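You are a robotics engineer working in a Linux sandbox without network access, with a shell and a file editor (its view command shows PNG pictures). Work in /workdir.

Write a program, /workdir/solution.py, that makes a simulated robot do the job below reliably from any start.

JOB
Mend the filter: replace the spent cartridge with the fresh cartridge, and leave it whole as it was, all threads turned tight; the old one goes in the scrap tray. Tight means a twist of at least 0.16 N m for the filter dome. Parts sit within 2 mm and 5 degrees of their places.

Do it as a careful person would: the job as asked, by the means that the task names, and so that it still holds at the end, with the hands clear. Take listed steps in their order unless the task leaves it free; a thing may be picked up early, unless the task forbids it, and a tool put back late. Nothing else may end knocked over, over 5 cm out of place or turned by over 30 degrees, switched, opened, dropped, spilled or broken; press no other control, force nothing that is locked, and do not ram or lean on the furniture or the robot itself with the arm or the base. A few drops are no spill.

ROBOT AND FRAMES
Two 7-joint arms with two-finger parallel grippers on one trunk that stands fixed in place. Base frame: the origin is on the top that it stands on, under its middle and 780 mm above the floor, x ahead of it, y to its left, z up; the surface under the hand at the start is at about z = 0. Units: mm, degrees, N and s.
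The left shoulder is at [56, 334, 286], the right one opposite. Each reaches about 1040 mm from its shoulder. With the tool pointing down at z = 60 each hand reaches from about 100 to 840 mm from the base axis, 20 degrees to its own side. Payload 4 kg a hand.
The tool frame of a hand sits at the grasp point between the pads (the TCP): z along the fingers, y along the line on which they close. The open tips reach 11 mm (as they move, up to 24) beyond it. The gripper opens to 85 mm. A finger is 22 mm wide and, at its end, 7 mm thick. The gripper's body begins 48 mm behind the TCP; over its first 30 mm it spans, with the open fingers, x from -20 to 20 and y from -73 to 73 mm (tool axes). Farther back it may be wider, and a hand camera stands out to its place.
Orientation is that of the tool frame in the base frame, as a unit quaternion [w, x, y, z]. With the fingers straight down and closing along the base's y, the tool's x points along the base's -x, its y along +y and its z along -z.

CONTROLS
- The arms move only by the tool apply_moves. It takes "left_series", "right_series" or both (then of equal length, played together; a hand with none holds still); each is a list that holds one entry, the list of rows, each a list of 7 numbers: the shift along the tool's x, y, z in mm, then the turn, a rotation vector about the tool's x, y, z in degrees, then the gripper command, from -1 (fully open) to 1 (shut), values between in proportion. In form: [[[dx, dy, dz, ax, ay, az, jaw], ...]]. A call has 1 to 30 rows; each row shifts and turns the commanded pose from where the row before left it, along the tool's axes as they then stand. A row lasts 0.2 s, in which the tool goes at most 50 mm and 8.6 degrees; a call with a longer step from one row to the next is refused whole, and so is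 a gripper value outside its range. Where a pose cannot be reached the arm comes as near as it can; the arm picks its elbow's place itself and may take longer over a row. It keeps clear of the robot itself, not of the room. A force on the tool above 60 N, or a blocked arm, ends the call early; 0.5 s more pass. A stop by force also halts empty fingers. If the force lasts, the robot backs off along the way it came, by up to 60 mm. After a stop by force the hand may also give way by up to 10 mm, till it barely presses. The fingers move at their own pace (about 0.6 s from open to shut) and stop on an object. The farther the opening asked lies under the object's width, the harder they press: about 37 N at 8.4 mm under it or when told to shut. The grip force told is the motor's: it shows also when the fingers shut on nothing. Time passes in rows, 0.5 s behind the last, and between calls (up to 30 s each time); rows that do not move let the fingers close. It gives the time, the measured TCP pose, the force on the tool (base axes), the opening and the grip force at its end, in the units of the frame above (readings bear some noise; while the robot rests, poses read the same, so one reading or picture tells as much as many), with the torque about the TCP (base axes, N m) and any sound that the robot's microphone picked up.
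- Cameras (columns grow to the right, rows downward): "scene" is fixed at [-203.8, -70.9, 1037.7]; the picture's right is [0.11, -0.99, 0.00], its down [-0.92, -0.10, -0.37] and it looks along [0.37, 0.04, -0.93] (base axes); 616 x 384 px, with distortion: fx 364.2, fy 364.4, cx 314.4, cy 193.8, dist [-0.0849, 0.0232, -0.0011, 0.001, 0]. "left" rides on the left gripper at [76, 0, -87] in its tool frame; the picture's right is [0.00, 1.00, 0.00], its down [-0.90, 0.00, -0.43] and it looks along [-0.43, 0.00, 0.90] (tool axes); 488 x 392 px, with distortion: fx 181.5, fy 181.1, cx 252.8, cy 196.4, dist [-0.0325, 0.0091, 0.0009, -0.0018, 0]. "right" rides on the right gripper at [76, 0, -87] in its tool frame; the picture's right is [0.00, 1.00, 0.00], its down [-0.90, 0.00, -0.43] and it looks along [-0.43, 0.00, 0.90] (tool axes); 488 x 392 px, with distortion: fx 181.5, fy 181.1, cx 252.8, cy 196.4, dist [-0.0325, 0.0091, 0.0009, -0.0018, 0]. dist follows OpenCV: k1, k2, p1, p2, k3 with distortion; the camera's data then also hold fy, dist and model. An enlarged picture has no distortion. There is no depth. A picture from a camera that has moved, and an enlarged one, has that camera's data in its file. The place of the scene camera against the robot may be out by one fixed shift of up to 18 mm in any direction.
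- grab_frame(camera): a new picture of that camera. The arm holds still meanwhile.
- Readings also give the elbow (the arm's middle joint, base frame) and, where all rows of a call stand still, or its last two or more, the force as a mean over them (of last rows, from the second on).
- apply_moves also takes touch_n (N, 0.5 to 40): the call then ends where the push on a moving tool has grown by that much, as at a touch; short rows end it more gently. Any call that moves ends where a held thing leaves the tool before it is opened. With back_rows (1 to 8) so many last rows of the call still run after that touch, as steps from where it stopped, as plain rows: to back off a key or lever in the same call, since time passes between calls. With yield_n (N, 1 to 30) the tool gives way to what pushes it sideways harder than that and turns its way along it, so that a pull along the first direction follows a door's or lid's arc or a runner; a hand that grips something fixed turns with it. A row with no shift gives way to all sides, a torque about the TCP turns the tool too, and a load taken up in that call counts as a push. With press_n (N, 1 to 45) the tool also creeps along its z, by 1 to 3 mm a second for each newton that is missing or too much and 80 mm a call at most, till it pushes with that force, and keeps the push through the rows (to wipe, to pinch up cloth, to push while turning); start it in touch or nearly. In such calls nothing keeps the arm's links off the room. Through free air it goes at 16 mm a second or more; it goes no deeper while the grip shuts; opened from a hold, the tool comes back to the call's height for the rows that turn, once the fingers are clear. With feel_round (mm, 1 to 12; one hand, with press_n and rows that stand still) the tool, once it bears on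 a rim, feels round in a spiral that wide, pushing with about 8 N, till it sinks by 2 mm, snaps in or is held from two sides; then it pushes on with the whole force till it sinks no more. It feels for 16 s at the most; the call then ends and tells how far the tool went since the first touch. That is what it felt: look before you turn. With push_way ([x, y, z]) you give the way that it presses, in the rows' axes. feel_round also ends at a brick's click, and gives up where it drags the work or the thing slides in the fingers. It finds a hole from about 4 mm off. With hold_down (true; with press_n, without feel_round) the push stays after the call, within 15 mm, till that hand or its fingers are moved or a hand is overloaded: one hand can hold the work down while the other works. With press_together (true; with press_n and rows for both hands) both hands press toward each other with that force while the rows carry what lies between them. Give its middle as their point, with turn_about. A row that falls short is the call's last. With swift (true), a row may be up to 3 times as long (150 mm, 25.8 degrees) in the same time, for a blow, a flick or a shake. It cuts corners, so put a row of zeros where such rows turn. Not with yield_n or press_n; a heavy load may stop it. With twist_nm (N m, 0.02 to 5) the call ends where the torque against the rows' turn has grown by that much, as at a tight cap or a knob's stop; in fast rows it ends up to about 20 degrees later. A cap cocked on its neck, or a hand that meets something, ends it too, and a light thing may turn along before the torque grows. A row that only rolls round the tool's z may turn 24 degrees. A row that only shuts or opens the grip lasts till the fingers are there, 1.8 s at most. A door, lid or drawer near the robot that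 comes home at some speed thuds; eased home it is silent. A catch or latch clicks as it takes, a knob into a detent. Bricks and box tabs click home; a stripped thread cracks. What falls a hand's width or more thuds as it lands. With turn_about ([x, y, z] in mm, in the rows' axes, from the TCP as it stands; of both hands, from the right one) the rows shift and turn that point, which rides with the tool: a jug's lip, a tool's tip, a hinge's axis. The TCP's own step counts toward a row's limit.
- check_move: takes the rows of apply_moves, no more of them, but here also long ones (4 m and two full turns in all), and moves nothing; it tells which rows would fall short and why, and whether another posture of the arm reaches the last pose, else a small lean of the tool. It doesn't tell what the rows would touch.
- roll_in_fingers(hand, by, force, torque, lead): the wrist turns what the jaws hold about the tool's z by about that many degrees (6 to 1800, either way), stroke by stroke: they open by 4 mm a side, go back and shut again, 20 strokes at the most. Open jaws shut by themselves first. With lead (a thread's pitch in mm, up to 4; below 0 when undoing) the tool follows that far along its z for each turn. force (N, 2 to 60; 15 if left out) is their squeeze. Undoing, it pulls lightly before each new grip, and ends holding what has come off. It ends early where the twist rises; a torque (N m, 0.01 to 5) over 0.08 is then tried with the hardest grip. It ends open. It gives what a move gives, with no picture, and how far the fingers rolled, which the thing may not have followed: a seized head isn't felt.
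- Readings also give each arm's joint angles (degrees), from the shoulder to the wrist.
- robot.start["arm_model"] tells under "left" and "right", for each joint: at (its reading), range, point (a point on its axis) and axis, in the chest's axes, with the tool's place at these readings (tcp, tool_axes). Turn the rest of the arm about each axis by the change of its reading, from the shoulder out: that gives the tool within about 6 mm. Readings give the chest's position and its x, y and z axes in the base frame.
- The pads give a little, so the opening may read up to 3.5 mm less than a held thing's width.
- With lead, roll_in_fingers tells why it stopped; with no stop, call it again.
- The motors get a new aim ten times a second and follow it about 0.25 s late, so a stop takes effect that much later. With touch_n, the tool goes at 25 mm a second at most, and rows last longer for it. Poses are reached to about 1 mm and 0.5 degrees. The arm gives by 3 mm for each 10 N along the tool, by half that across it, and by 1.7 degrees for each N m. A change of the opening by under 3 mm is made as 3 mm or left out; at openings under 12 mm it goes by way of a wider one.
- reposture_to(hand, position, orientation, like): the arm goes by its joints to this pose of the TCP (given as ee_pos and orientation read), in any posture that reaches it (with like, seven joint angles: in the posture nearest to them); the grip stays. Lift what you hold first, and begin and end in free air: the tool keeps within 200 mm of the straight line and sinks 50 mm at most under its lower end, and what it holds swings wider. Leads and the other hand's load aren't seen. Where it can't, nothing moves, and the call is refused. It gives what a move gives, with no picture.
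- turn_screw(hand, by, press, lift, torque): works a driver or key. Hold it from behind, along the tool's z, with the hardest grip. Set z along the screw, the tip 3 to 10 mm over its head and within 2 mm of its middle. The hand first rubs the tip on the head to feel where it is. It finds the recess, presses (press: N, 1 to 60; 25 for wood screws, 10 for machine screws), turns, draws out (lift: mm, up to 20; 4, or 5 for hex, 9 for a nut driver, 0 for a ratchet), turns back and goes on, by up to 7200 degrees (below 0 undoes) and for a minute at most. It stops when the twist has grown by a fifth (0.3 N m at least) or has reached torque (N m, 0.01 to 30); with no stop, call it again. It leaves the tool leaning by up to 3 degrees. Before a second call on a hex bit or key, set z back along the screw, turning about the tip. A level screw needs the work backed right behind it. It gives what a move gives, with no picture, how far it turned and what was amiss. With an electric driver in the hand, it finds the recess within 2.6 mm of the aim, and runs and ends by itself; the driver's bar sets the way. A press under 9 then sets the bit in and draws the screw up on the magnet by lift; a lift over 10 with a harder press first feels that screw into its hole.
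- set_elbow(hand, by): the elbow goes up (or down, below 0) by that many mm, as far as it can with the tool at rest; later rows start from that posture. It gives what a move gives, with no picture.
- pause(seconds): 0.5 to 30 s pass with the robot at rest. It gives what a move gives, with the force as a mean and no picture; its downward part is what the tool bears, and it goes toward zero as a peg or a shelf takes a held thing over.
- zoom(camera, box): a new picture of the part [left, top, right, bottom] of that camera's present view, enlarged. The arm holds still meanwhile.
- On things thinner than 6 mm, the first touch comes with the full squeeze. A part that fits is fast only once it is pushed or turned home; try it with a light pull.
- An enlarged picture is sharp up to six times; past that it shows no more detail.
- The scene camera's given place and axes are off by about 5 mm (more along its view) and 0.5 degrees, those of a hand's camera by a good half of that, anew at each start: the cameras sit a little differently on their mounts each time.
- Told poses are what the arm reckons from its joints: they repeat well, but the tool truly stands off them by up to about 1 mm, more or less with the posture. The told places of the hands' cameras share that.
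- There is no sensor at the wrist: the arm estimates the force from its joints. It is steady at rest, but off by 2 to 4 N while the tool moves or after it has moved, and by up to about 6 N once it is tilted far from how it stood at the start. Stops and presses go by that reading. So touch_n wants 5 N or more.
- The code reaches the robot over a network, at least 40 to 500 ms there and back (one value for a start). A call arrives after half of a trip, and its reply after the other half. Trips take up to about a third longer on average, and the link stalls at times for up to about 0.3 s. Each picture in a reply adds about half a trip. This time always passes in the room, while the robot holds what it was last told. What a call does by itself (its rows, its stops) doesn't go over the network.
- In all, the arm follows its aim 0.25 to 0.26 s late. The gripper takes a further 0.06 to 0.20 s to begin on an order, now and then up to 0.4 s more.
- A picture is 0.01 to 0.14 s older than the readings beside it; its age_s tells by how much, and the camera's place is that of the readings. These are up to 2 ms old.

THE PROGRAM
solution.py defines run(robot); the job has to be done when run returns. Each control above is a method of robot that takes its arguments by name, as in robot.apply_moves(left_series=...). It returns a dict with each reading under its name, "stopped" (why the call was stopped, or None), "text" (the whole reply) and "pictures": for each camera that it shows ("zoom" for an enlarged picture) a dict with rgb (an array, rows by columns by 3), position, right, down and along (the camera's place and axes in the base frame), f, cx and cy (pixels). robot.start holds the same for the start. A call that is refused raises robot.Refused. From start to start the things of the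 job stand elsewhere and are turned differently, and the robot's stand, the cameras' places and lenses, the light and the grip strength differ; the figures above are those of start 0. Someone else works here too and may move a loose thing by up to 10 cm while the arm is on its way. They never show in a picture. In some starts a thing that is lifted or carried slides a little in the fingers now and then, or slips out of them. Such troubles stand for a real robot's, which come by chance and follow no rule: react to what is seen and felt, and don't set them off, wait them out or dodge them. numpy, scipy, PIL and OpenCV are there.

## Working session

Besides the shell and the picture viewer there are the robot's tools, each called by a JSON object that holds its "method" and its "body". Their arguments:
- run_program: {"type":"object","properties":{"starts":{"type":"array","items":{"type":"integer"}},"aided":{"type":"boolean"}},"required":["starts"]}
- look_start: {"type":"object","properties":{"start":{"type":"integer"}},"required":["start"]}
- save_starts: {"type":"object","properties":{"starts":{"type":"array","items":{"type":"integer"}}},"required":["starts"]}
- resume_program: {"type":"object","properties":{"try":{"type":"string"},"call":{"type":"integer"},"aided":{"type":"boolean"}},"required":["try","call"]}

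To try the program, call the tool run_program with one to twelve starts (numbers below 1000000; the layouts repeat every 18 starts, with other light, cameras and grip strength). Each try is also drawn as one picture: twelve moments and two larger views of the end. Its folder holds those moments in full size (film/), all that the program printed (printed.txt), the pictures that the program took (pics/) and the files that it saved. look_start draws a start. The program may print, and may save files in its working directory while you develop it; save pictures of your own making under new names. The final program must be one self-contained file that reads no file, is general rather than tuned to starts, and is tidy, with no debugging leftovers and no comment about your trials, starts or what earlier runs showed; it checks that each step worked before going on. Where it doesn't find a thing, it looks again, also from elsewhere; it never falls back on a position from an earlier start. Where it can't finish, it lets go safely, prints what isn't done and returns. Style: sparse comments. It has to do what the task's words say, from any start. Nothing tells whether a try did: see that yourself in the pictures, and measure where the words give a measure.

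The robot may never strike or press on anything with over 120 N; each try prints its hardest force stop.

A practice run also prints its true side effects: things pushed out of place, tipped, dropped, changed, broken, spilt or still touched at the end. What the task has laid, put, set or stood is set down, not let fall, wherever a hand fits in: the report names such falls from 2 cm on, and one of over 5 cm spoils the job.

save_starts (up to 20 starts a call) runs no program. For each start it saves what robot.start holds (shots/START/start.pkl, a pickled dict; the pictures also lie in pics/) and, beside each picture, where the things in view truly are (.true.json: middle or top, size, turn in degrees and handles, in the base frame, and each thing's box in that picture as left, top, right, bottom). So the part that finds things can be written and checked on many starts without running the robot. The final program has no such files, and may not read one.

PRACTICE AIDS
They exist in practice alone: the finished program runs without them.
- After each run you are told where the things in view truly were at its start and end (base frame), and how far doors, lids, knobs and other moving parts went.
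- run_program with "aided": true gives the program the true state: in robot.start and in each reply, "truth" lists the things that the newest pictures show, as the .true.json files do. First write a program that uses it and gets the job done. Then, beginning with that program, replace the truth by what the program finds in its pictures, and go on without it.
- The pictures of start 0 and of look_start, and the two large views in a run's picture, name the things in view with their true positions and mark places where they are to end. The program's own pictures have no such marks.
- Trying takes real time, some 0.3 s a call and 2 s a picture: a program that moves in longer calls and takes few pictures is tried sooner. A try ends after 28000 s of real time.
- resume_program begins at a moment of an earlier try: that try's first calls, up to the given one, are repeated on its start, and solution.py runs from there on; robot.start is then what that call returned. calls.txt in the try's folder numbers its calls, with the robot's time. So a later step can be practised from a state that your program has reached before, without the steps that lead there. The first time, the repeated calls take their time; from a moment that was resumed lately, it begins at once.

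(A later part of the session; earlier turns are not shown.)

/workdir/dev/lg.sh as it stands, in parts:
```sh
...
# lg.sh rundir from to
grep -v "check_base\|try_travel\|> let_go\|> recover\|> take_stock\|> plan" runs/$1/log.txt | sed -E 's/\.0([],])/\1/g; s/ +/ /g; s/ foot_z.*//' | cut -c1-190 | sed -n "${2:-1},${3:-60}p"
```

```bash
cd /workdir; grep -h "look_in_hand\|DRAGGED\|PRINT\|realign" runs/032_start40/log.txt | sed -E 's/\.0([],])/\1/g; s/ +/ /g' | cut -c1-170; grep -A8 "> realign" runs/032_start40/log.txt | tail -10 | cut -c1-170; cat dev/tight.py; python dev/tight.py 032 2>&1 | cut -c1-200 | tail -30
```

```text
 282 - look_in_hand 5 = None load(slant -0 foot [ 0.1 -0. 100.1]) foot [116.3, -4.9, 113.7] TRUE mid [116, -5, 174] tilt 0 foot_z 115.0
 286 - look_in_hand 5 = None load(slant -0 foot [ 0.1 -0. 100.1]) foot [116.4, -4.7, 130.9] TRUE mid [116, -5, 191] tilt 0 foot_z 132.0
 294 - look_in_hand = None load(slant -0 foot [ 0.1 -0. 99.8]) foot [177, 94.8, 48.6] TRUE mid [177, 95, 108] tilt 0 foot_z 49.0
 311 - look_in_hand = None load(slant -0 foot [ 0.1 -0. 100. ]) foot [177.8, 94.7, -0.6] TRUE mid [177, 95, 59] tilt 0 foot_z 0.0
 344 - look_in_hand 5 = None load(slant -0 foot [ 0. 0. 39.4]) foot [116.6, -5.2, 108.3] TRUE mid [117, -5, 122] tilt 0 foot_z 110.0
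 347 - look_in_hand 5 = None load(slant -0 foot [ 0. 0. 39.4]) foot [116.3, -5.5, 113.5] TRUE mid [117, -5, 127] tilt 0 foot_z 115.0
 354 - look_in_hand = None load(slant -0 foot [ 0. 0. 39.]) foot [187.3, -44.8, 48.6] TRUE mid [188, -45, 62] tilt 0 foot_z 50.0
 371 - look_in_hand = None load(slant -0 foot [ 0. 0. 39.1]) foot [187.1, -45.5, -1.2] TRUE mid [187, -45, 12] tilt 1 foot_z 0.0
 401 DRAGGED
 403 - look_in_hand 5 = None load(slant -0 foot [ 0.1 -0. 70.3]) foot [107.1, 54.5, 33.4] TRUE mid [107, 55, 65] tilt 1 foot_z 34.0
 406 - look_in_hand 5 = None load(slant -0 foot [ 0.1 -0. 70.3]) foot [106.7, 55.3, 47.8] TRUE mid [107, 55, 80] tilt 0 foot_z 49.0
 414 - look_in_hand = None load(slant -0 foot [ 0.1 -0. 66.8]) foot [96.8, 182.3, 51.4] TRUE mid [96, 183, 84] tilt 1 foot_z 53.0
 431 - look_in_hand = None load(slant -0 foot [ 0.1 -0. 66.7]) foot [96.1, 182.4, 3.2] TRUE mid [96, 183, 35] tilt 1 foot_z 4.0
 479 PRINT Setback: the filter base is not where it was seen
 552 - look_in_hand 5 = None load(slant 0 foot [ 0. 0. 71.4]) foot [166.7, -206.3, 32.7] TRUE mid [167, -206, 65] tilt 0 foot_z 34.0
 556 - look_in_hand 5 = None load(slant 0 foot [ 0. 0. 71.4]) foot [166.4, -206.2, 47.3] TRUE mid [167, -206, 80] tilt 0 foot_z 49.0
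 565 - look_in_hand = None load(slant 0 foot [-0. 0. 71.8]) foot [106.2, 54.4, 67.5] TRUE mid [106, 54, 100] tilt 0 foot_z 69.0
 576 - look_in_hand = None load(slant 0 foot [-0. 0. 71.9]) foot [106.8, 54, 20.4] TRUE mid [107, 53, 53] tilt 0 foot_z 22.0
 614 - look_in_hand 5 = None load(slant -0 foot [-0. 0. 40.6]) foot [187.9, -44.7, 42] TRUE mid [188, -46, 56] tilt 0 foot_z 44.0
 617 - look_in_hand 5 = None load(slant -0 foot [-0. 0. 40.6]) foot [187.7, -44.4, 48.7] TRUE mid [188, -45, 62] tilt 0 foot_z 50.0
 626 - look_in_hand = None load(slant -0 foot [-0. 0. 40.1]) foot [107, 53.7, 114.6] TRUE mid [108, 54, 128] tilt 1 foot_z 116.0
 637 - look_in_hand = None load(slant -0 foot [-0. 0. 39.8]) foot [106.6, 54.1, 76.6] TRUE mid [107, 54, 89] tilt 1 foot_z 77.0
 663 PRINT Setback: the dome slipped out of the fingers
 714 - look_in_hand 5 = None load(slant 0 foot [ 0. 0. 83.]) foot [177.8, 94.8, 47.9] TRUE mid [178, 94, 107] tilt 0 foot_z 48.0
 722 - look_in_hand = None load(slant 0 foot [ 0. 0. 82.8]) foot [107.1, 53.5, 130.7] TRUE mid [107, 54, 189] tilt 1 foot_z 130.0
 736 - look_in_hand = None load(slant 0 foot [ 0. 0. 84.1]) foot [107, 53.7, 25.2] TRUE mid [107, 53, 85] tilt 0 foot_z 26.0
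 1044 > realign
 1072 PRINT Done: the fresh cartridge is in, the dome is tight, and the spent cartridge is in the tray.
 1044   > realign
 1052       - check_base = (1.22, 2.96) 0.93 [117.6, -4.1, 0.0] -91.1 TRUE yaw -91.0
 1052     - twist 3.99 -2.50 = (3.99, 2.96, None) z 103.4 h 68 F -9.7 T 0.1
 1052   > let_go
 1058   > feel_top
 1063     - feel [117.6, -4.1, 154.0, 0.0, 0.0, 67.5] 7 2 = True [117.6, -4.0, 161.5, 0.2, -0.4, 67.7] F [0.7, -0.6, 2.2]
 1064   < feel_top = 161.50 
 1064 > find_tray
 1069   - try_travel [130.0, 0.0, 300.0, 0.0, 0.0, 0.0] = True j [87, 5, 10, 102, 0, 72, -76]
import re,sys,glob
for f in sorted(sum((glob.glob(f'/workdir/runs/{a}*/log.txt') for a in sys.argv[1:]),[])):
    L=open(f).read().split('\n'); 
    ks=[i for i,l in enumerate(L) if '> screw_on' in l]
    if not ks: continue
    tot=0; last=[]; stops=[]
    for l in L[ks[-1]:]:
        m=re.search(r'twist (\S+) (\S+) = \((\S+), (\S+), (\S+).* F (\S+) T (\S+)',l)
        if m:
            tot-=float(m[3]); last.append(f'{float(m[3]):.0f}/{float(m[4]):.1f}/F{float(m[6]):.0f}/T{float(m[7]):.2f}')
            if m[5].startswith('stop'): stops.append(int(tot))
    tops=re.findall(r'< feel_top = (\S+)','\n'.join(L))
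    print(f.split('/')[-2],int(tot),stops,tops,' '.join(last[-5:]))
032_start40 719 [28, 228, 597, 709] ['162.30', '161.50'] -4/-0.1/F14/T0.37 -4/0.0/F14/T0.48 -4/-0.3/F15/T0.44 -4/-3.4/F15/T0.58 4/3.0/F-10/T0.10
032_start45 732 [400, 706, 726] ['162.00', '162.00'] 1/0.6/F-1/T-0.06 -4/-0.0/F9/T0.30 -4/-0.5/F9/T0.35 -4/-2.7/F10/T0.49 5/3.7/F-12/T-0.06
032_start47 726 [46, 225, 256, 322, 371, 606, 632, 702, 723] ['162.00', '162.10'] -4/-0.1/F8/T0.35 -4/-0.2/F12/T0.42 -4/-0.1/F11/T0.44 0/0.3/F0/T-0.07 -4/-1.4/F8/T0.49
```

```bash
cd /workdir && ls && cat mk.sh && wc -l src/*.py && cat src/a_head.py src/b_view.py
```

```text
__pycache__
dev
e1.py
e2.py
e3.py
e4.py
e5.py
e6.py
e7.py
e8.py
geo.py
kin.py
ld.py
lib.py
m1.png
m2.png
mk.sh
mont.py
old
pics
runs
shots
solution.py
src
src_v1
src_v2
start0
survey.py
#!/bin/sh
# ./mk.sh [dev files...]
cd /workdir; cat src/?_*.py "$@" > solution.py; python -m py_compile solution.py
   64 src/a_head.py
  135 src/aided.py
  104 src/b_view.py
  303 src/c_things.py
  202 src/d_arm.py
  220 src/e_bench.py
  525 src/f_job.py
  144 src/motion.py
 1697 total
"""Replace the spent cartridge of a screw-dome filter, using the hand cameras and touch.

A pose is [x, y, z, roll, pitch, heading] of the TCP: the heading is the side on which the
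camera rides, and a positive pitch leans the hand over toward that side.
"""
from contextlib import suppress
from itertools import islice, product

import cv2
import numpy as np
from scipy.optimize import least_squares
from scipy.spatial.transform import Rotation

UP = np.array([0., 0., 1.])
TRUNK = -70, 120  # the robot's own body stands between these x


class Trouble(Exception):
    pass


class OutOfReach(Trouble):
    pass


def turn(vector):
    return Rotation.from_rotvec(vector, degrees=True).as_matrix()


def unit(v):
    return v / np.maximum(np.linalg.norm(v, axis=-1, keepdims=True), 1e-9)


def level(degrees):
    a = np.radians(degrees)
    return np.stack([np.cos(a), np.sin(a), 0 * a], -1)


def bearing(v):
    return np.degrees(np.arctan2(v[1], v[0]))


def wrap(degrees):
    return (degrees + 180) % 360 - 180


def tilt(axis):
    return np.degrees(np.arccos(np.clip(axis[2], -1, 1)))


def leaning(angle, bearings):
    """Axes at one tilt, toward each of the bearings."""
    a = np.radians(angle)
    return [np.cos(a) * UP + np.sin(a) * level(b) for b in (bearings if angle % 180 else [0.])]


def apart(a, b):
    return float(np.hypot(a[0] - b[0], a[1] - b[1]))


def lattice(centre, half, step):
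    ticks = np.arange(-(half // step), half // step + 1) * step
    x, y = np.meshgrid(ticks, ticks, indexing='ij')
    return np.stack([x, y, 0 * x], -1) + centre


# ---- pictures ----

class View:
    """A hand camera's picture. mount is the lens's offset from the TCP and a small turn, in its axes."""

    def __init__(self, picture, tcp, mount):
        self.picture, self.tcp, self.mount = picture, tcp, mount
        self.rgb = np.asarray(picture['rgb'], np.float32)
        self.told = np.array([picture[k] for k in ('right', 'down', 'along')], float).T
        self.eye = tcp + self.told @ mount[:3]
        tone = cv2.GaussianBlur(np.log(self.rgb + 40), (0, 0), .7 if 'dist' in picture else 1.)
        gx, gy = cv2.Sobel(tone, -1, 1, 0, scale=1 / 8), cv2.Sobel(tone, -1, 0, 1, scale=1 / 8)
        self.slope = np.dstack([gx.mean(2), gy.mean(2)])
        self.tensor = np.dstack([(gx * gx - gy * gy).mean(2), 2 * (gx * gy).mean(2)])
        self.energy = (gx * gx + gy * gy).mean(2)
        self.grain = self.tensor / (self.energy + 4 * np.median(self.energy) + 3e-4)[..., None]
        self.hsv = cv2.cvtColor(cv2.GaussianBlur(self.rgb / 255, (0, 0), .8), cv2.COLOR_RGB2HSV)
        self.novel = np.ones(self.energy.shape, bool)

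    def project(self, points, mount=None):
        p, mount = self.picture, self.mount if mount is None else mount
        q = ((points - self.tcp) @ self.told - mount[:3]) @ turn(mount[3:])
        depth = np.maximum(q[..., 2], 1.)
        x, y = np.clip(q[..., 0] / depth, -3, 3), np.clip(q[..., 1] / depth, -3, 3)
        if 'dist' in p:
            k1, k2, p1, p2, k3 = p['dist']
            r2 = x * x + y * y
            s = 1 + r2 * (k1 + r2 * (k2 + r2 * k3))
            x, y = x * s + 2 * p1 * x * y + p2 * (r2 + 2 * x * x), y * s + p1 * (r2 + 2 * y * y) + 2 * p2 * x * y
        return np.stack([p['cx'] + p['f'] * x, p['cy'] + p.get('fy', p['f']) * y], -1)

    def scale(self, point):
        """Pixels to the millimetre at a point."""
        return self.picture['f'] / max((point - self.eye) @ self.told[:, 2], 1.)

    def shows(self, pixels):
        return np.all((pixels > 1) & (pixels < np.array(self.rgb.shape[1::-1]) - 2), -1)

    def read(self, image, pixels):
        flat = pixels.reshape(-1, 2).astype(np.float32)
        table = np.resize(flat, (len(flat) // 1024 + 1, 1024, 2))
        values = cv2.remap(np.asarray(image, np.float32), table, None, cv2.INTER_LINEAR)
        return values.reshape(-1, *image.shape[2:])[:len(flat)].reshape(pixels.shape[:-1] + image.shape[2:])

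    def normals(self, points, tangents):
        pixels = self.project(points)
        along = unit(self.project(points + tangents * .5) - pixels)
        return pixels, along[..., ::-1] * (1, -1)

    def agreement(self, field, points, tangents, shifts=np.zeros((1, 3))):
        """For each shift of an outline, how well the picture's edges run along it (0 to 1)."""
        n = self.normals(points + shifts.mean(0), tangents)[1]
        return (self.read(field, self.project(points + shifts[:, None])) * doubled(n)).sum(-1).mean(-1)

    def softened(self, slack):
        return cv2.GaussianBlur(self.grain, (0, 0), slack)

    def edges(self, points, tangents, reach, rising=False):
        """The strongest edge across each outline point: pixel, normal and weight."""
        pixels, n = self.normals(points, tangents)
        offsets = np.linspace(-1, 1, 25) * max(reach * self.scale(points.mean(0)), 1.5)
        probes = pixels[:, None] + n[:, None] * offsets[:, None]
        if rising:
            strength = (self.read(self.slope, probes) * n[:, None]).sum(-1)
        else:
            strength = np.sqrt(np.maximum((self.read(self.tensor, probes) * doubled(n)[:, None]).sum(-1), 0))
        rows = np.arange(len(points))
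        best = np.argmax(strength * np.exp(-.7 * (offsets / offsets[-1]) ** 2), 1).clip(1, 23)
        a, b, c = (strength[rows, best + k] for k in (-1, 0, 1))
        peak = offsets[best] + (offsets[1] - offsets[0]) * np.clip((c - a) / np.maximum(4 * b - 2 * a - 2 * c, 1e-9), -2, 2)
        found = pixels + n * peak[:, None]
        weight = (self.read(self.grain, found) * doubled(n)).sum(-1).clip(0, 1)
        return found, n, weight * self.shows(found) * (b > 0)


def doubled(n):
    return np.stack([n[..., 0] ** 2 - n[..., 1] ** 2, 2 * n[..., 0] * n[..., 1]], -1)


def hued(view, hue, saturation, value):
    return (np.abs(wrap(view.hsv[..., 0] - hue)) < 18) & (view.hsv[..., 1] > saturation) & (view.hsv[..., 2] > value)


def brass(view):
    return hued(view, 42, .33, .2)


def red(view):
    return hued(view, 2, .42, .15)


def brown(view):
    return hued(view, 26, .22, .1)


def white(view):
    return (view.hsv[..., 1] < .27) & (view.hsv[..., 2] > .36)


def glass(view):
    """Glass has no colour to go by; in a view of the counter it is sought where something new has come."""
    return view.novel
```

```bash
cd /workdir && cat src/c_things.py src/d_arm.py
```

```text
# ---- the things of the job ----

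def solve(residuals, start):
    return least_squares(residuals, start, loss='soft_l1', max_nfev=40).x


def misfit(view, points, edges, reach, mount=None):
    """How far outline points lie from their edges, weighted so that an outline counts as a few readings."""
    found, normals, weight = edges
    off = ((view.project(points, mount) - found) * normals).sum(-1) / view.scale(points.mean(0))
    soft = .12 + .25 * reach
    return weight * off / np.hypot(1, off / soft) / (.15 * np.sqrt(len(points) / 8))


def ring(centre, axis, radius):
    u = unit(np.cross(axis, [.48, .64, .6]))
    a = np.linspace(0, 2 * np.pi, int(10 + 1.6 * radius), endpoint=False)[:, None]
    out = np.cos(a) * u + np.sin(a) * np.cross(axis, u)
    return centre + radius * out, np.cross(axis, out)


class Part:
    """A round part. Its profile and rims are (height, radius); foot and axis say where it is.

    It is gripped at the height hold, where it is width wide, with the TCP reach behind that place.
    tilts maps each angle at which it can lie to the one to let it go at, on its way back upright.
    match holds the scores that show it in a picture, standing and lying. A bore tells the top from the closed bottom.
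    """

    def __init__(self, name, profile, rims, colour, hold, reach, width, tilts, match, bore=0.):
        self.name, self.rims, self.colour, self.tilts, self.match = name, rims, colour, tilts, match
        self.heights, self.radii = np.array(profile, float).T
        self.height, self.radius = self.heights[-1], self.radii.max()
        self.hold, self.reach, self.width, self.bore = hold, reach, width, bore
        self.foot, self.axis, self.known, self.tumbled = None, UP, False, False
        self.missed_at, self.laid_at, self.fumbled = [], [], []

    @property
    def middle(self):
        return self.foot + self.axis * self.height / 2

    @property
    def floor(self):
        return self.foot[2] - self.lift(self.axis)

    def place(self, foot, axis=UP):
        self.foot, self.axis, self.known = foot, axis, True
        self.tumbled |= tilt(axis) > 45

    def lose(self):
        self.missed_at.append(self.middle)
        self.known = False

    def extent(self, axis, way):
        """How far the part reaches from its foot along a way."""
        return np.max(self.heights * (axis @ way) + self.radii * np.linalg.norm(np.cross(axis, way)))

    def lift(self, axis):
        return self.extent(axis, -UP)

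    def rest_tilt(self, axis):
        return min((0, *self.tilts), key=lambda angle: abs(angle - tilt(axis)))

    def margin(self, score, axis):
        return score - self.match[self.rest_tilt(axis) > 60]

    def right_way(self, view, foot, axis):
        """The same place, turned end for end if the end in view says so."""
        top = foot + self.height * axis
        for end, out in ((foot, -axis), (top, axis)):
            if unit(view.eye - end) @ out > .5:
                inner, outer = (view.read(view.hsv, view.project(ring(end, axis, self.bore * s)[0]))[:, 2].mean() for s in (.7, 1.5))
                if (abs(inner / outer - 1) > .08) != (end is top):
                    return top, -axis
        return foot, axis

    def hides(self, points, eye, foot, axis, margin=-.5):
        rays = points + unit(eye - points) * np.arange(1., self.height + 2 * self.radius)[:, None, None] - foot
        h = rays @ axis
        r = np.linalg.norm(rays - h[..., None] * axis, axis=-1)
        inside = (np.abs(h - self.height / 2) < self.height / 2 + margin)
        return (inside & (r < np.interp(h, self.heights, self.radii) + margin)).any(0)

    def outline(self, eye, foot, axis, above=-np.inf):
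        """Points and tangents of the rims and flanks that are seen from eye."""
        rise = (eye - foot) @ axis
        distance = np.linalg.norm(eye - foot - rise * axis)
        u = unit(eye - foot - rise * axis + 1e-6 * np.cross(axis, [.6, .8, 0]))
        v = np.cross(axis, u)
        points, tangents = map(list, np.hstack([ring(foot + h * axis, axis, r) for h, r in self.rims]))
        for h0, r0, h1, r1 in zip(self.heights, self.radii, self.heights[1:], self.radii[1:]):
            cos = (r0 - (r0 - r1) / (h1 - h0) * (rise - h0)) / max(distance, 1e-6)
            for side in (-1, 1) if abs(cos) < .95 and h1 - h0 > 4 else ():
                out = cos * u + side * np.sqrt(1 - cos ** 2) * v
                a, b = foot + h0 * axis + r0 * out, foot + h1 * axis + r1 * out
                for s in np.linspace(0, 1, int((h1 - h0) / 5) + 2)[1:-1]:
                    points.append(a + s * (b - a))
                    tangents.append(unit(b - a))
        points, tangents = np.array(points), np.array(tangents)
        seen = ~self.hides(points, eye, foot, axis) & (points[:, 2] > above)
        return points[seen], tangents[seen]

    def tint(self, view, coloured, points, foot, axis):
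        """How well the inside of an outline has the part's colour (0 to 1)."""
        inner = .7 * points + .3 * (foot + axis * self.height / 2)
        return min(1., 1.5 * view.read(coloured, view.project(inner)).mean())

    def guesses(self, view, centre, half, step, axes, floors):
        """Resting places around centre where the picture suits the part, best first."""
        found, tile = [], min(half, 24)
        field = view.softened(max(.45 * step * view.scale(centre), .6))
        coloured = self.colour(view).astype(np.float32)
        mask = cv2.blur(coloured, (int(self.radius * view.scale(centre)) + 1,) * 2)
        for corner in lattice(centre, half + tile - 1, 2 * tile).reshape(-1, 3):
            cells = lattice(corner, tile, step).reshape(-1, 3)
            pixels = view.project(cells)
            cells = cells[view.shows(pixels) & (cells[:, 0] > TRUNK[0]) & (view.read(mask, pixels) > .25)]
            for floor, axis in product(floors(corner), axes) if len(cells) else ():
                z = floor + self.lift(axis) + axis[2] * self.height / 2
                feet = view.eye + (cells - view.eye) * (z - view.eye[2]) / (centre[2] - view.eye[2]) - axis * self.height / 2
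                points, tangents = self.outline(view.eye, feet.mean(0), axis)
                scores = view.agreement(field, points, tangents, feet - feet.mean(0))
                k = np.argmax(scores)
                tint = self.tint(view, coloured, points + feet[k] - feet.mean(0), feet[k], axis)
                found.append((scores[k] * tint, feet[k], axis))
        return sorted(found, key=lambda guess: -guess[0])

    def refine(self, view, foot, axis, slack, above=-np.inf, reaches=(2.5, 1.5, .8)):
        """Fit the outline; slack is how far it may move sideways and up (mm) and lean (degrees)."""
        spread = np.array([slack[0], slack[0], slack[1], slack[2], slack[2], 4], float)
        pivot, x = foot + axis * self.hold, np.zeros(6)
        for reach in reaches:
            R = turn(x[3:])
            now = pivot + x[:3] - R @ axis * self.hold, R @ axis
            points, tangents = self.outline(view.eye, *now, above)
            edges = view.edges(points, tangents, reach)
            local = (points - pivot - x[:3]) @ R
            x = solve(lambda y: np.r_[misfit(view, pivot + y[:3] + local @ turn(y[3:]).T, edges, reach), y / spread], x)
        axis = turn(x[3:]) @ axis
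        foot = pivot + x[:3] - axis * self.hold
        points, tangents = self.outline(view.eye, foot, axis, above)
        score = view.agreement(view.softened(.7), points, tangents)[0]
        return score * self.tint(view, self.colour(view), points, foot, axis), foot, axis


def make_parts():
    tube, lips = [(0, 16), (62, 16)], [(0, 15.8), (62, 15.88), (62, 7.6)]
    return (
        Part('dome', [(0, 27), (18, 27), (18.1, 25), (86, 25), (97.5, 7.8), (118, 7.8)],
             [(0, 27), (18, 27), (86, 24.8), (97.5, 7.5), (118, 7.7), (118, 5.1)], glass, 74, 9, 49, {92: 0}, (.42, .3)),
        Part('brass screen', [(0, 6), (7, 6), (7.1, 17.8), (9, 17.8), (9.1, 6.3), (24, 6.3)],
             [(0, 6), (8, 17.95), (9.1, 6.3), (24, 6.3)], brass, 14, 20, 13, {30: 8, 127: 50}, (.6, .39)),
        Part('spent cartridge', tube, lips, brown, 47, 9, 31, {90: 0, 180: 90}, (.52, .45), 7.6),
        Part('fresh cartridge', tube, lips, white, 47, 9, 31, {90: 0, 180: 90}, (.52, .45), 7.6))


class Base:
    """The filter's plate, with the socket and the threaded neck at its middle."""
    PLATE, SEAL, NECK, PITCH = 18., 20., 38., 3.
    SEATS = 22., 77., 26.  # where the cartridge, the screen and the loose dome have their feet

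    def __init__(self, dome):
        self.dome, self.centre, self.yaw, self.known = dome, None, 0., False

    def at(self, z):
        return self.centre + UP * z

    @staticmethod
    def outline(centre, yaw):
        points, tangents = [], []
        for k, (out, half) in enumerate([(64.5, 24), (27.5, 60)] * 2):
            s = np.arange(-half, half + 1, 3.)[:, None]
            points += list(centre + 16.6 * UP + out * level(yaw + 90. * k) + s * level(yaw + 90. * k + 90))
            tangents += [level(yaw + 90. * k + 90)] * len(s)
        return np.array(points), np.array(tangents)

    def open_outline(self, view, centre, yaw):
        points, tangents = self.outline(centre, yaw)
        seen = view.shows(view.project(points)) & ~self.dome.hides(points, view.eye, centre + 17 * UP, UP, 2.5)
        return points[seen], tangents[seen], seen

    def guesses(self, view, centre, half, step):
        """Places and turns around centre where the picture suits the plate, best first."""
        found, tile = [], min(half, 24)
        field, reds = view.softened(max(.45 * step * view.scale(centre), .6)), red(view)
        marks = cv2.dilate((brass(view) | reds).astype(np.uint8), np.ones((int(25 * view.scale(centre)) + 1,) * 2))
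        for corner in lattice(centre, half + tile - 1, 2 * tile).reshape(-1, 3):
            cells = lattice(corner, tile, step).reshape(-1, 3)
            if half > tile:
                cells = cells[sum(view.read(marks, view.project(cells + UP * z)) for z in self.SEATS[:2]) > .5]
            for yaw in self.yaw + np.arange(-90, 90, 1.4 * step) if len(cells) else ():
                points, tangents, seen = self.open_outline(view, cells.mean(0), yaw)
                if seen.mean() > .25:
                    scores = view.agreement(field, points, tangents, cells - cells.mean(0))
                    best = cells[np.argmax(scores)]
                    inner = .8 * (points - cells.mean(0)) + best + 3.5 * UP
                    found.append((scores.max() * (1 - view.read(reds, view.project(inner)).mean()), best, yaw))
        return sorted(found, key=lambda guess: -guess[0])

    def fit(self, views, near, half, told_mount=None):
        """Fit the plate in some views, and keep a good fit. Given the told mount, the true one is fitted too."""
        self.known = False
        seeds = [guess[1:] for view in views for guess in self.guesses(view, near, half, 1.5)[:1]]
        if len(seeds) < len(views):
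            return False
        x = np.r_[seeds[0][0][:2], seeds[0][1], views[0].mount]
        free = 3 if told_mount is None else 9
        for reach in (4, 2.5, 1.5, .8):
            seen = []
            for view, seed in zip(views, seeds):
                points, tangents, kept = self.open_outline(view, *seed)
                seen.append((view, kept, view.edges(points, tangents, reach, rising=True)))

            def residuals(y):
                y = np.r_[y, x[free:]]
                points = self.outline(np.r_[y[:2], 0], y[2])[0]
                prior = (y[3:] - told_mount) / [4, 4, 6, .35, .35, .35] if free > 3 else []
                return np.concatenate([misfit(v, points[kept], edges, reach, y[3:]) for v, kept, edges in seen] + [prior])

            x = np.r_[solve(residuals, x[:free]), x[free:]]
            seeds = [(np.r_[x[:2], 0], x[2])] * len(views)
            for view in views:
                view.mount = x[3:]
        self.score = min(view.agreement(view.softened(.7), *self.open_outline(view, *seeds[0])[:2])[0] for view in views)
        if self.score > .55:
            (self.centre, self.yaw), self.known = seeds[0], True
        return self.known


class Tray:
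    FLOOR, RIM = 4., 28.

    def __init__(self):
        self.centre, self.yaw, self.half, self.known = np.zeros(3), 0., np.zeros(2), False

    def find(self, view, base):
        cells = lattice(np.r_[view.tcp[:2], self.RIM / 2], 450, 2)
        mask = view.read(red(view), view.project(cells)) > .5
        mask &= np.linalg.norm(cells - base.at(self.RIM / 2), axis=-1) > 36
        count, labels = cv2.connectedComponents(cv2.dilate(mask.astype(np.uint8), np.ones((7, 7))))
        for label in sorted(range(1, count), key=lambda k: -np.sum(labels == k))[:3]:
            blob = cells[mask & (labels == label)][:, :2].astype(np.float32)
            centre, size, yaw = cv2.minAreaRect(blob)
            if 80 < min(size) < 120 and 110 < max(size) < 160 and 4 * len(blob) > .4 * size[0] * size[1]:
                self.centre, self.yaw, self.half, self.known = np.r_[centre, 0], yaw, np.array(size) / 2 - 6, True
                return True
        return False

    def holds(self, point, margin):
        return self.known and bool(np.all(np.abs((point - self.centre) @ turn([0, 0, self.yaw]))[:2] < self.half - margin))

    def rim(self):
        square = [(s, t) for s, t in product(np.linspace(-1, 1, 9), repeat=2) if max(abs(s), abs(t)) == 1]
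        return self.centre[:2] + (square * self.half) @ turn([0, 0, self.yaw])[:2, :2].T


class Counter:
    """What has been seen bare: lately, and ever, since glare moves between views.

    Ground is the part of it that joins the robot's foot, which a flat dark thing's top does not.
    """
    STEP, BULKY = 3, 52  # a cell, and half the width of a bulky thing

    def __init__(self):
        self.cells = lattice(np.array([250., 0, 0]), 600, self.STEP)
        self.ever = self.ground = np.zeros(self.cells.shape[:2], bool)
        self.near = self.cells[..., 0] < TRUNK[1]
        self.measure(self.ever)

    def add(self, view, lowest):
        pixels = view.project(self.cells)
        seen = view.shows(pixels) & (pixels[..., 1] < lowest)
        seen &= np.linalg.norm(self.cells - view.eye, axis=-1) < 1.5 * view.eye[2]
        sample = seen & (self.ever if self.ever.any() else np.linalg.norm(self.cells[..., :2] - view.tcp[:2], axis=-1) < 200)
        if sample.sum() < 500:
            return
        _, saturation, value = np.moveaxis(view.read(view.hsv, pixels), -1, 0)
        energy = view.read(view.energy, pixels)
        busy = value > 1.75 * np.percentile(value[sample], 25)
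        busy |= (saturation > .4) & (value > .2)
        busy |= energy > 5 * np.median(energy[sample]) + 1e-3
        bare = seen & (cv2.dilate(busy.astype(np.uint8), np.ones((3, 3))) == 0)
        marks = np.zeros(view.novel.shape, np.uint8)
        marks[tuple(pixels[seen & self.ever & ~bare][:, ::-1].astype(int).T)] = 1
        view.novel = cv2.dilate(marks, np.ones((3, 3))) > 0
        labels = cv2.connectedComponents(cv2.erode(bare.astype(np.uint8), np.ones((7, 7))), connectivity=4)[1]
        joined = np.isin(labels, labels[self.near]) & (labels > 0)
        self.ground = self.ground | (cv2.dilate(joined.astype(np.uint8), np.ones((7, 7))) > 0)
        self.ever = self.ever | bare
        self.measure(bare)

    def measure(self, lately):
        def depth(mask):
            return cv2.distanceTransform(mask.astype(np.uint8), cv2.DIST_L2, 5).clip(max=1000) * self.STEP
        cores = depth(~self.ever & ~self.near) > self.BULKY
        self.maps = dict(ever=depth(self.ever), ground=depth(self.ground), lately=depth(lately), bulky=depth(~cores) - self.BULKY)

    def room(self, points, kind='ever'):
        """How far each point is from what isn't bare counter, or from what is bulky and so may be tall."""
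        index = np.rint((points[..., :2] - self.cells[0, 0, :2]) / self.STEP).astype(int).clip(0, len(self.cells) - 1)
        return self.maps[kind][index[..., 0], index[..., 1]]


# ---- the arms ----

def axes(pose):
    return Rotation.from_euler('xyz', pose[..., 3:], degrees=True).as_matrix() * [1, -1, -1]


def plumb(point, z, heading):
    return np.array([point[0], point[1], z, 0, 0, heading], float)


def shifted(pose, shift, heading=0.):
    return pose + np.r_[shift, 0, 0, heading]


def backed(pose, z):
    """The pose drawn back along the fingers until the TCP is at least at height z."""
    along = axes(pose)[:, 2]
    return shifted(pose, along * max(z - pose[2], 0) / min(along[2], -.6))


class Load:
    """A held part: its foot and axis in the tool's frame, and the tilt at which it is to be let go."""

    def __init__(self, part, width, foot, axis, pose):
        self.part, self.width, self.last_tilt, self.stuck_at = part, width, 0., np.inf
        self.fix(foot, axis, pose)

    def fix(self, foot, axis, pose):
        self.foot, self.axis = (foot - pose[:3]) @ axes(pose), axis @ axes(pose)
        self.slant = np.degrees(np.arctan2(self.axis[0], -self.axis[2])) if abs(self.axis[1]) < .7 else 90.

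    @property
    def last_pitch(self):
        return wrap(self.last_tilt - self.slant)

    def at(self, pose):
        return pose[:3] + axes(pose) @ self.foot, axes(pose) @ self.axis

    def bottom(self, pose):
        foot, axis = self.at(pose)
        return foot[2] - self.part.lift(axis)

    def resting(self, site, heading):
        """The pose that has the part resting with its middle over the site."""
        pose = np.array([0, 0, 0, 0, self.last_pitch, heading])
        foot, axis = self.at(pose)
        middle = foot + axis * self.part.height / 2
        return shifted(pose, site - np.r_[middle[:2], self.bottom(pose)])

    def balls(self):
        heights, radius = np.linspace(5, self.part.height - 5, 4), self.part.radius - 4
        return np.array([[*point, 5] for h in heights for point in ring(self.foot + h * self.axis, self.axis, radius)[0][::4]])


class Arm:
    """One arm. aim is the pose that it was last told."""

    def __init__(self, robot, side):
        self.robot, self.side, self.reply = robot, side, robot.start
        self.sign = 1 if side == 'left' else -1
        self.shoulder = np.array([56., 334. * self.sign, 286.])
        self.aim, self.opening, self.load = self.pose, 85., None
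        self.lens = robot.start['pictures'][side]
        told = np.array([self.lens[k] for k in ('right', 'down', 'along')], float).T
        self.lens_axes = axes(self.aim).T @ told
        self.told_mount = np.r_[(self.lens['position'] - self.aim[:3]) @ told, 0, 0, 0]
        self.mount, self.calibrated = self.told_mount, False

    def __getitem__(self, name):
        return np.array(self.reply[f'{self.side}_{name}'], float)

    @property
    def pose(self):
        tool = Rotation.from_quat(np.roll(self['orientation'], -1)).as_matrix()
        roll, pitch, heading = Rotation.from_matrix(tool * [1, -1, -1]).as_euler('xyz', degrees=True)
        near = self.facing(self['ee_pos']) - self.sign * self['joint angles'][6]
        return np.r_[self['ee_pos'], roll, pitch, near + wrap(heading - near)]

    def facing(self, point):
        return bearing(point - self.shoulder)

    def headings(self, point):
        return self.facing(point) + np.arange(-150, 151, 10.)

    def suits(self, poses):
        """A rough test of reach, by the wrist's distance and the bend that it needs."""
        along = axes(poses)[:, :, 2]
        wrist = poses[:, :3] - 310 * along - self.shoulder
        span, out = np.linalg.norm(wrist, axis=-1), unit(wrist * [1, 1, 0])
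        drop = np.arccos(np.clip((span ** 2 + 314 ** 2 - 420 ** 2) / (628 * span), -1, 1)) - np.arcsin(wrist[:, 2] / span)
        bend = np.arctan2(-along[:, 2], (along * out).sum(-1)) - drop
        return (span > 255) & (span < 700) & (bend > .15) & (bend < 1.95)

    def ask(self, control, **arguments):
        try:
            return getattr(self.robot, control)(**arguments)
        except self.robot.Refused as refusal:
            raise Trouble(f'{control} was refused: {refusal}') from None

    def do(self, control, **arguments):
        self.reply, load = self.ask(control, **arguments), self.load
        if load and ('left the tool' in (self.reply['stopped'] or '') or self['finger_gap'] < load.part.width - 6):
            self.aim, self.load = self.pose, None
            load.part.foot = load.at(self.aim)[0]
            raise Trouble(f'the {load.part.name} slipped out of the fingers')
        return self.reply['stopped']

    def series(self, poses):
        """Rows in steps of 0.1, with each remainder carried on to the next."""
        rows, p, R = [], self.aim[:3], axes(self.aim)
        for pose in poses:
            shift = np.round(R.T @ (pose[:3] - p), 1)
            twist = np.round(Rotation.from_matrix(R.T @ axes(pose)).as_rotvec(degrees=True), 1)
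            p, R = p + R @ shift, R @ turn(twist)
            rows.append([float(v) for v in (*shift, *twist, 1 - self.opening / 42.5)])
        return {self.side + '_series': [rows]}

    def reaches(self, poses):
        path = []
        for a, b in zip([self.aim] + poses, poses):
            path += list(np.linspace(a, b, int(np.abs(b - a)[3:].max() // 60) + 2)[1:])
        try:
            return 'fall short' not in self.ask('check_move', **self.series(path))['text']
        except Trouble:
            return False

    def play(self, poses, **options):
        for k in range(0, len(poses), 30):
            before, after = self.aim, poses[k:k + 30][-1]
            stopped = self.do('apply_moves', **self.series(poses[k:k + 30]), **options)
            if 'out of reach' in self.reply['text']:
                self.aim = self.pose
                if np.abs(after - self.aim).max() > 3:
                    raise OutOfReach(f'the {self.side} arm fell short of its goal')
            elif stopped and 'lies on the row' in stopped:
                way = after[:3] - before[:3]
                self.aim = before + (after - before) * ((self.pose[:3] - before[:3]) @ way) / max(way @ way, 1e-9)
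            else:
                self.aim = self.pose if stopped else after.copy()
            if stopped:
                return stopped
        return None

    def line(self, goal, step, swing=8.):
        d = goal - self.aim
        n = max(np.linalg.norm(d[:3]) / step, (np.hypot(d[3], d[4]) + abs(d[5])) / swing)
        weights = np.ones(1) if n <= 1 else np.r_[.5, np.ones(int(np.ceil(n)) - 1), .5]
        return [self.aim + d * s for s in np.cumsum(weights) / weights.sum()]

    def go(self, goal, step=20.):
        """A move through free air."""
        stopped = self.play(self.line(goal, step))
        miss = self.pose - self.aim
        if stopped or np.linalg.norm(miss[:3]) > 8 or np.abs(miss[3:]).max() > 4:
            raise Trouble(stopped or f'the {self.side} arm is held back')
        self.aim = self.aim + .25 * miss

    def settle(self, goal):
        """A move that is trimmed until the reading agrees with the goal."""
        self.go(goal, 8)
        for _ in range(3):
            self.do('pause', seconds=.5)
            miss = (goal - self.pose) * [1, 1, 1, .5, .5, .5]
            if np.linalg.norm(miss[:2]) < .35 and abs(miss[2]) < .8:
                break
            self.play([self.aim + .85 * np.clip(miss, -2, 2)])
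        self.aim = goal.copy()

    def feel(self, goal, force, step):
        """Move toward the goal, and tell whether something was met."""
        return self.play(self.line(goal, step), touch_n=force) is not None

    def grip(self, opening):
        self.opening = opening
        self.play([self.aim])
        return float(self['finger_gap'])

    def swing(self, point, joints):
        self.go(shifted(self.aim, UP * max(point[2] - self.aim[2], 0)), 35)
        stopped = self.do('reposture_to', hand=self.side, position=list(point), orientation=[0, 1, 0, 0], like=list(joints))
        self.aim = self.pose
        if stopped:
            raise Trouble(stopped)

    def finger_row(self, view):
        """The row of the picture below which the fingers are in the way."""
        return view.project(view.tcp + 25 * axes(self.aim)[:, 2])[1] - 5

    def look(self, point=None, radius=0.):
        """A picture of the hand's camera, enlarged around a point if one is given."""
        self.do('pause', seconds=.5)
        pose, lens = self.pose, self.lens
        if point is None:
            return View(self.ask('grab_frame', camera=self.side)['pictures'][self.side], pose[:3], self.mount)
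        x, y, depth = (point - pose[:3]) @ axes(pose) @ self.lens_axes - self.mount[:3]
        size, scale = np.array(np.shape(lens['rgb'])[1::-1]), lens['f'] / max(depth, 1.)
        half = size * np.clip(radius * scale / size[1], 1 / 12, 1 / 2)
        middle = np.clip([lens['cx'] + scale * x, lens['cy'] + scale * y], half, size - half)
        box = [int(v) for v in (*(middle - half), *(middle + half))]
        return View(self.ask('zoom', camera=self.side, box=box)['pictures']['zoom'], pose[:3], self.mount)
```

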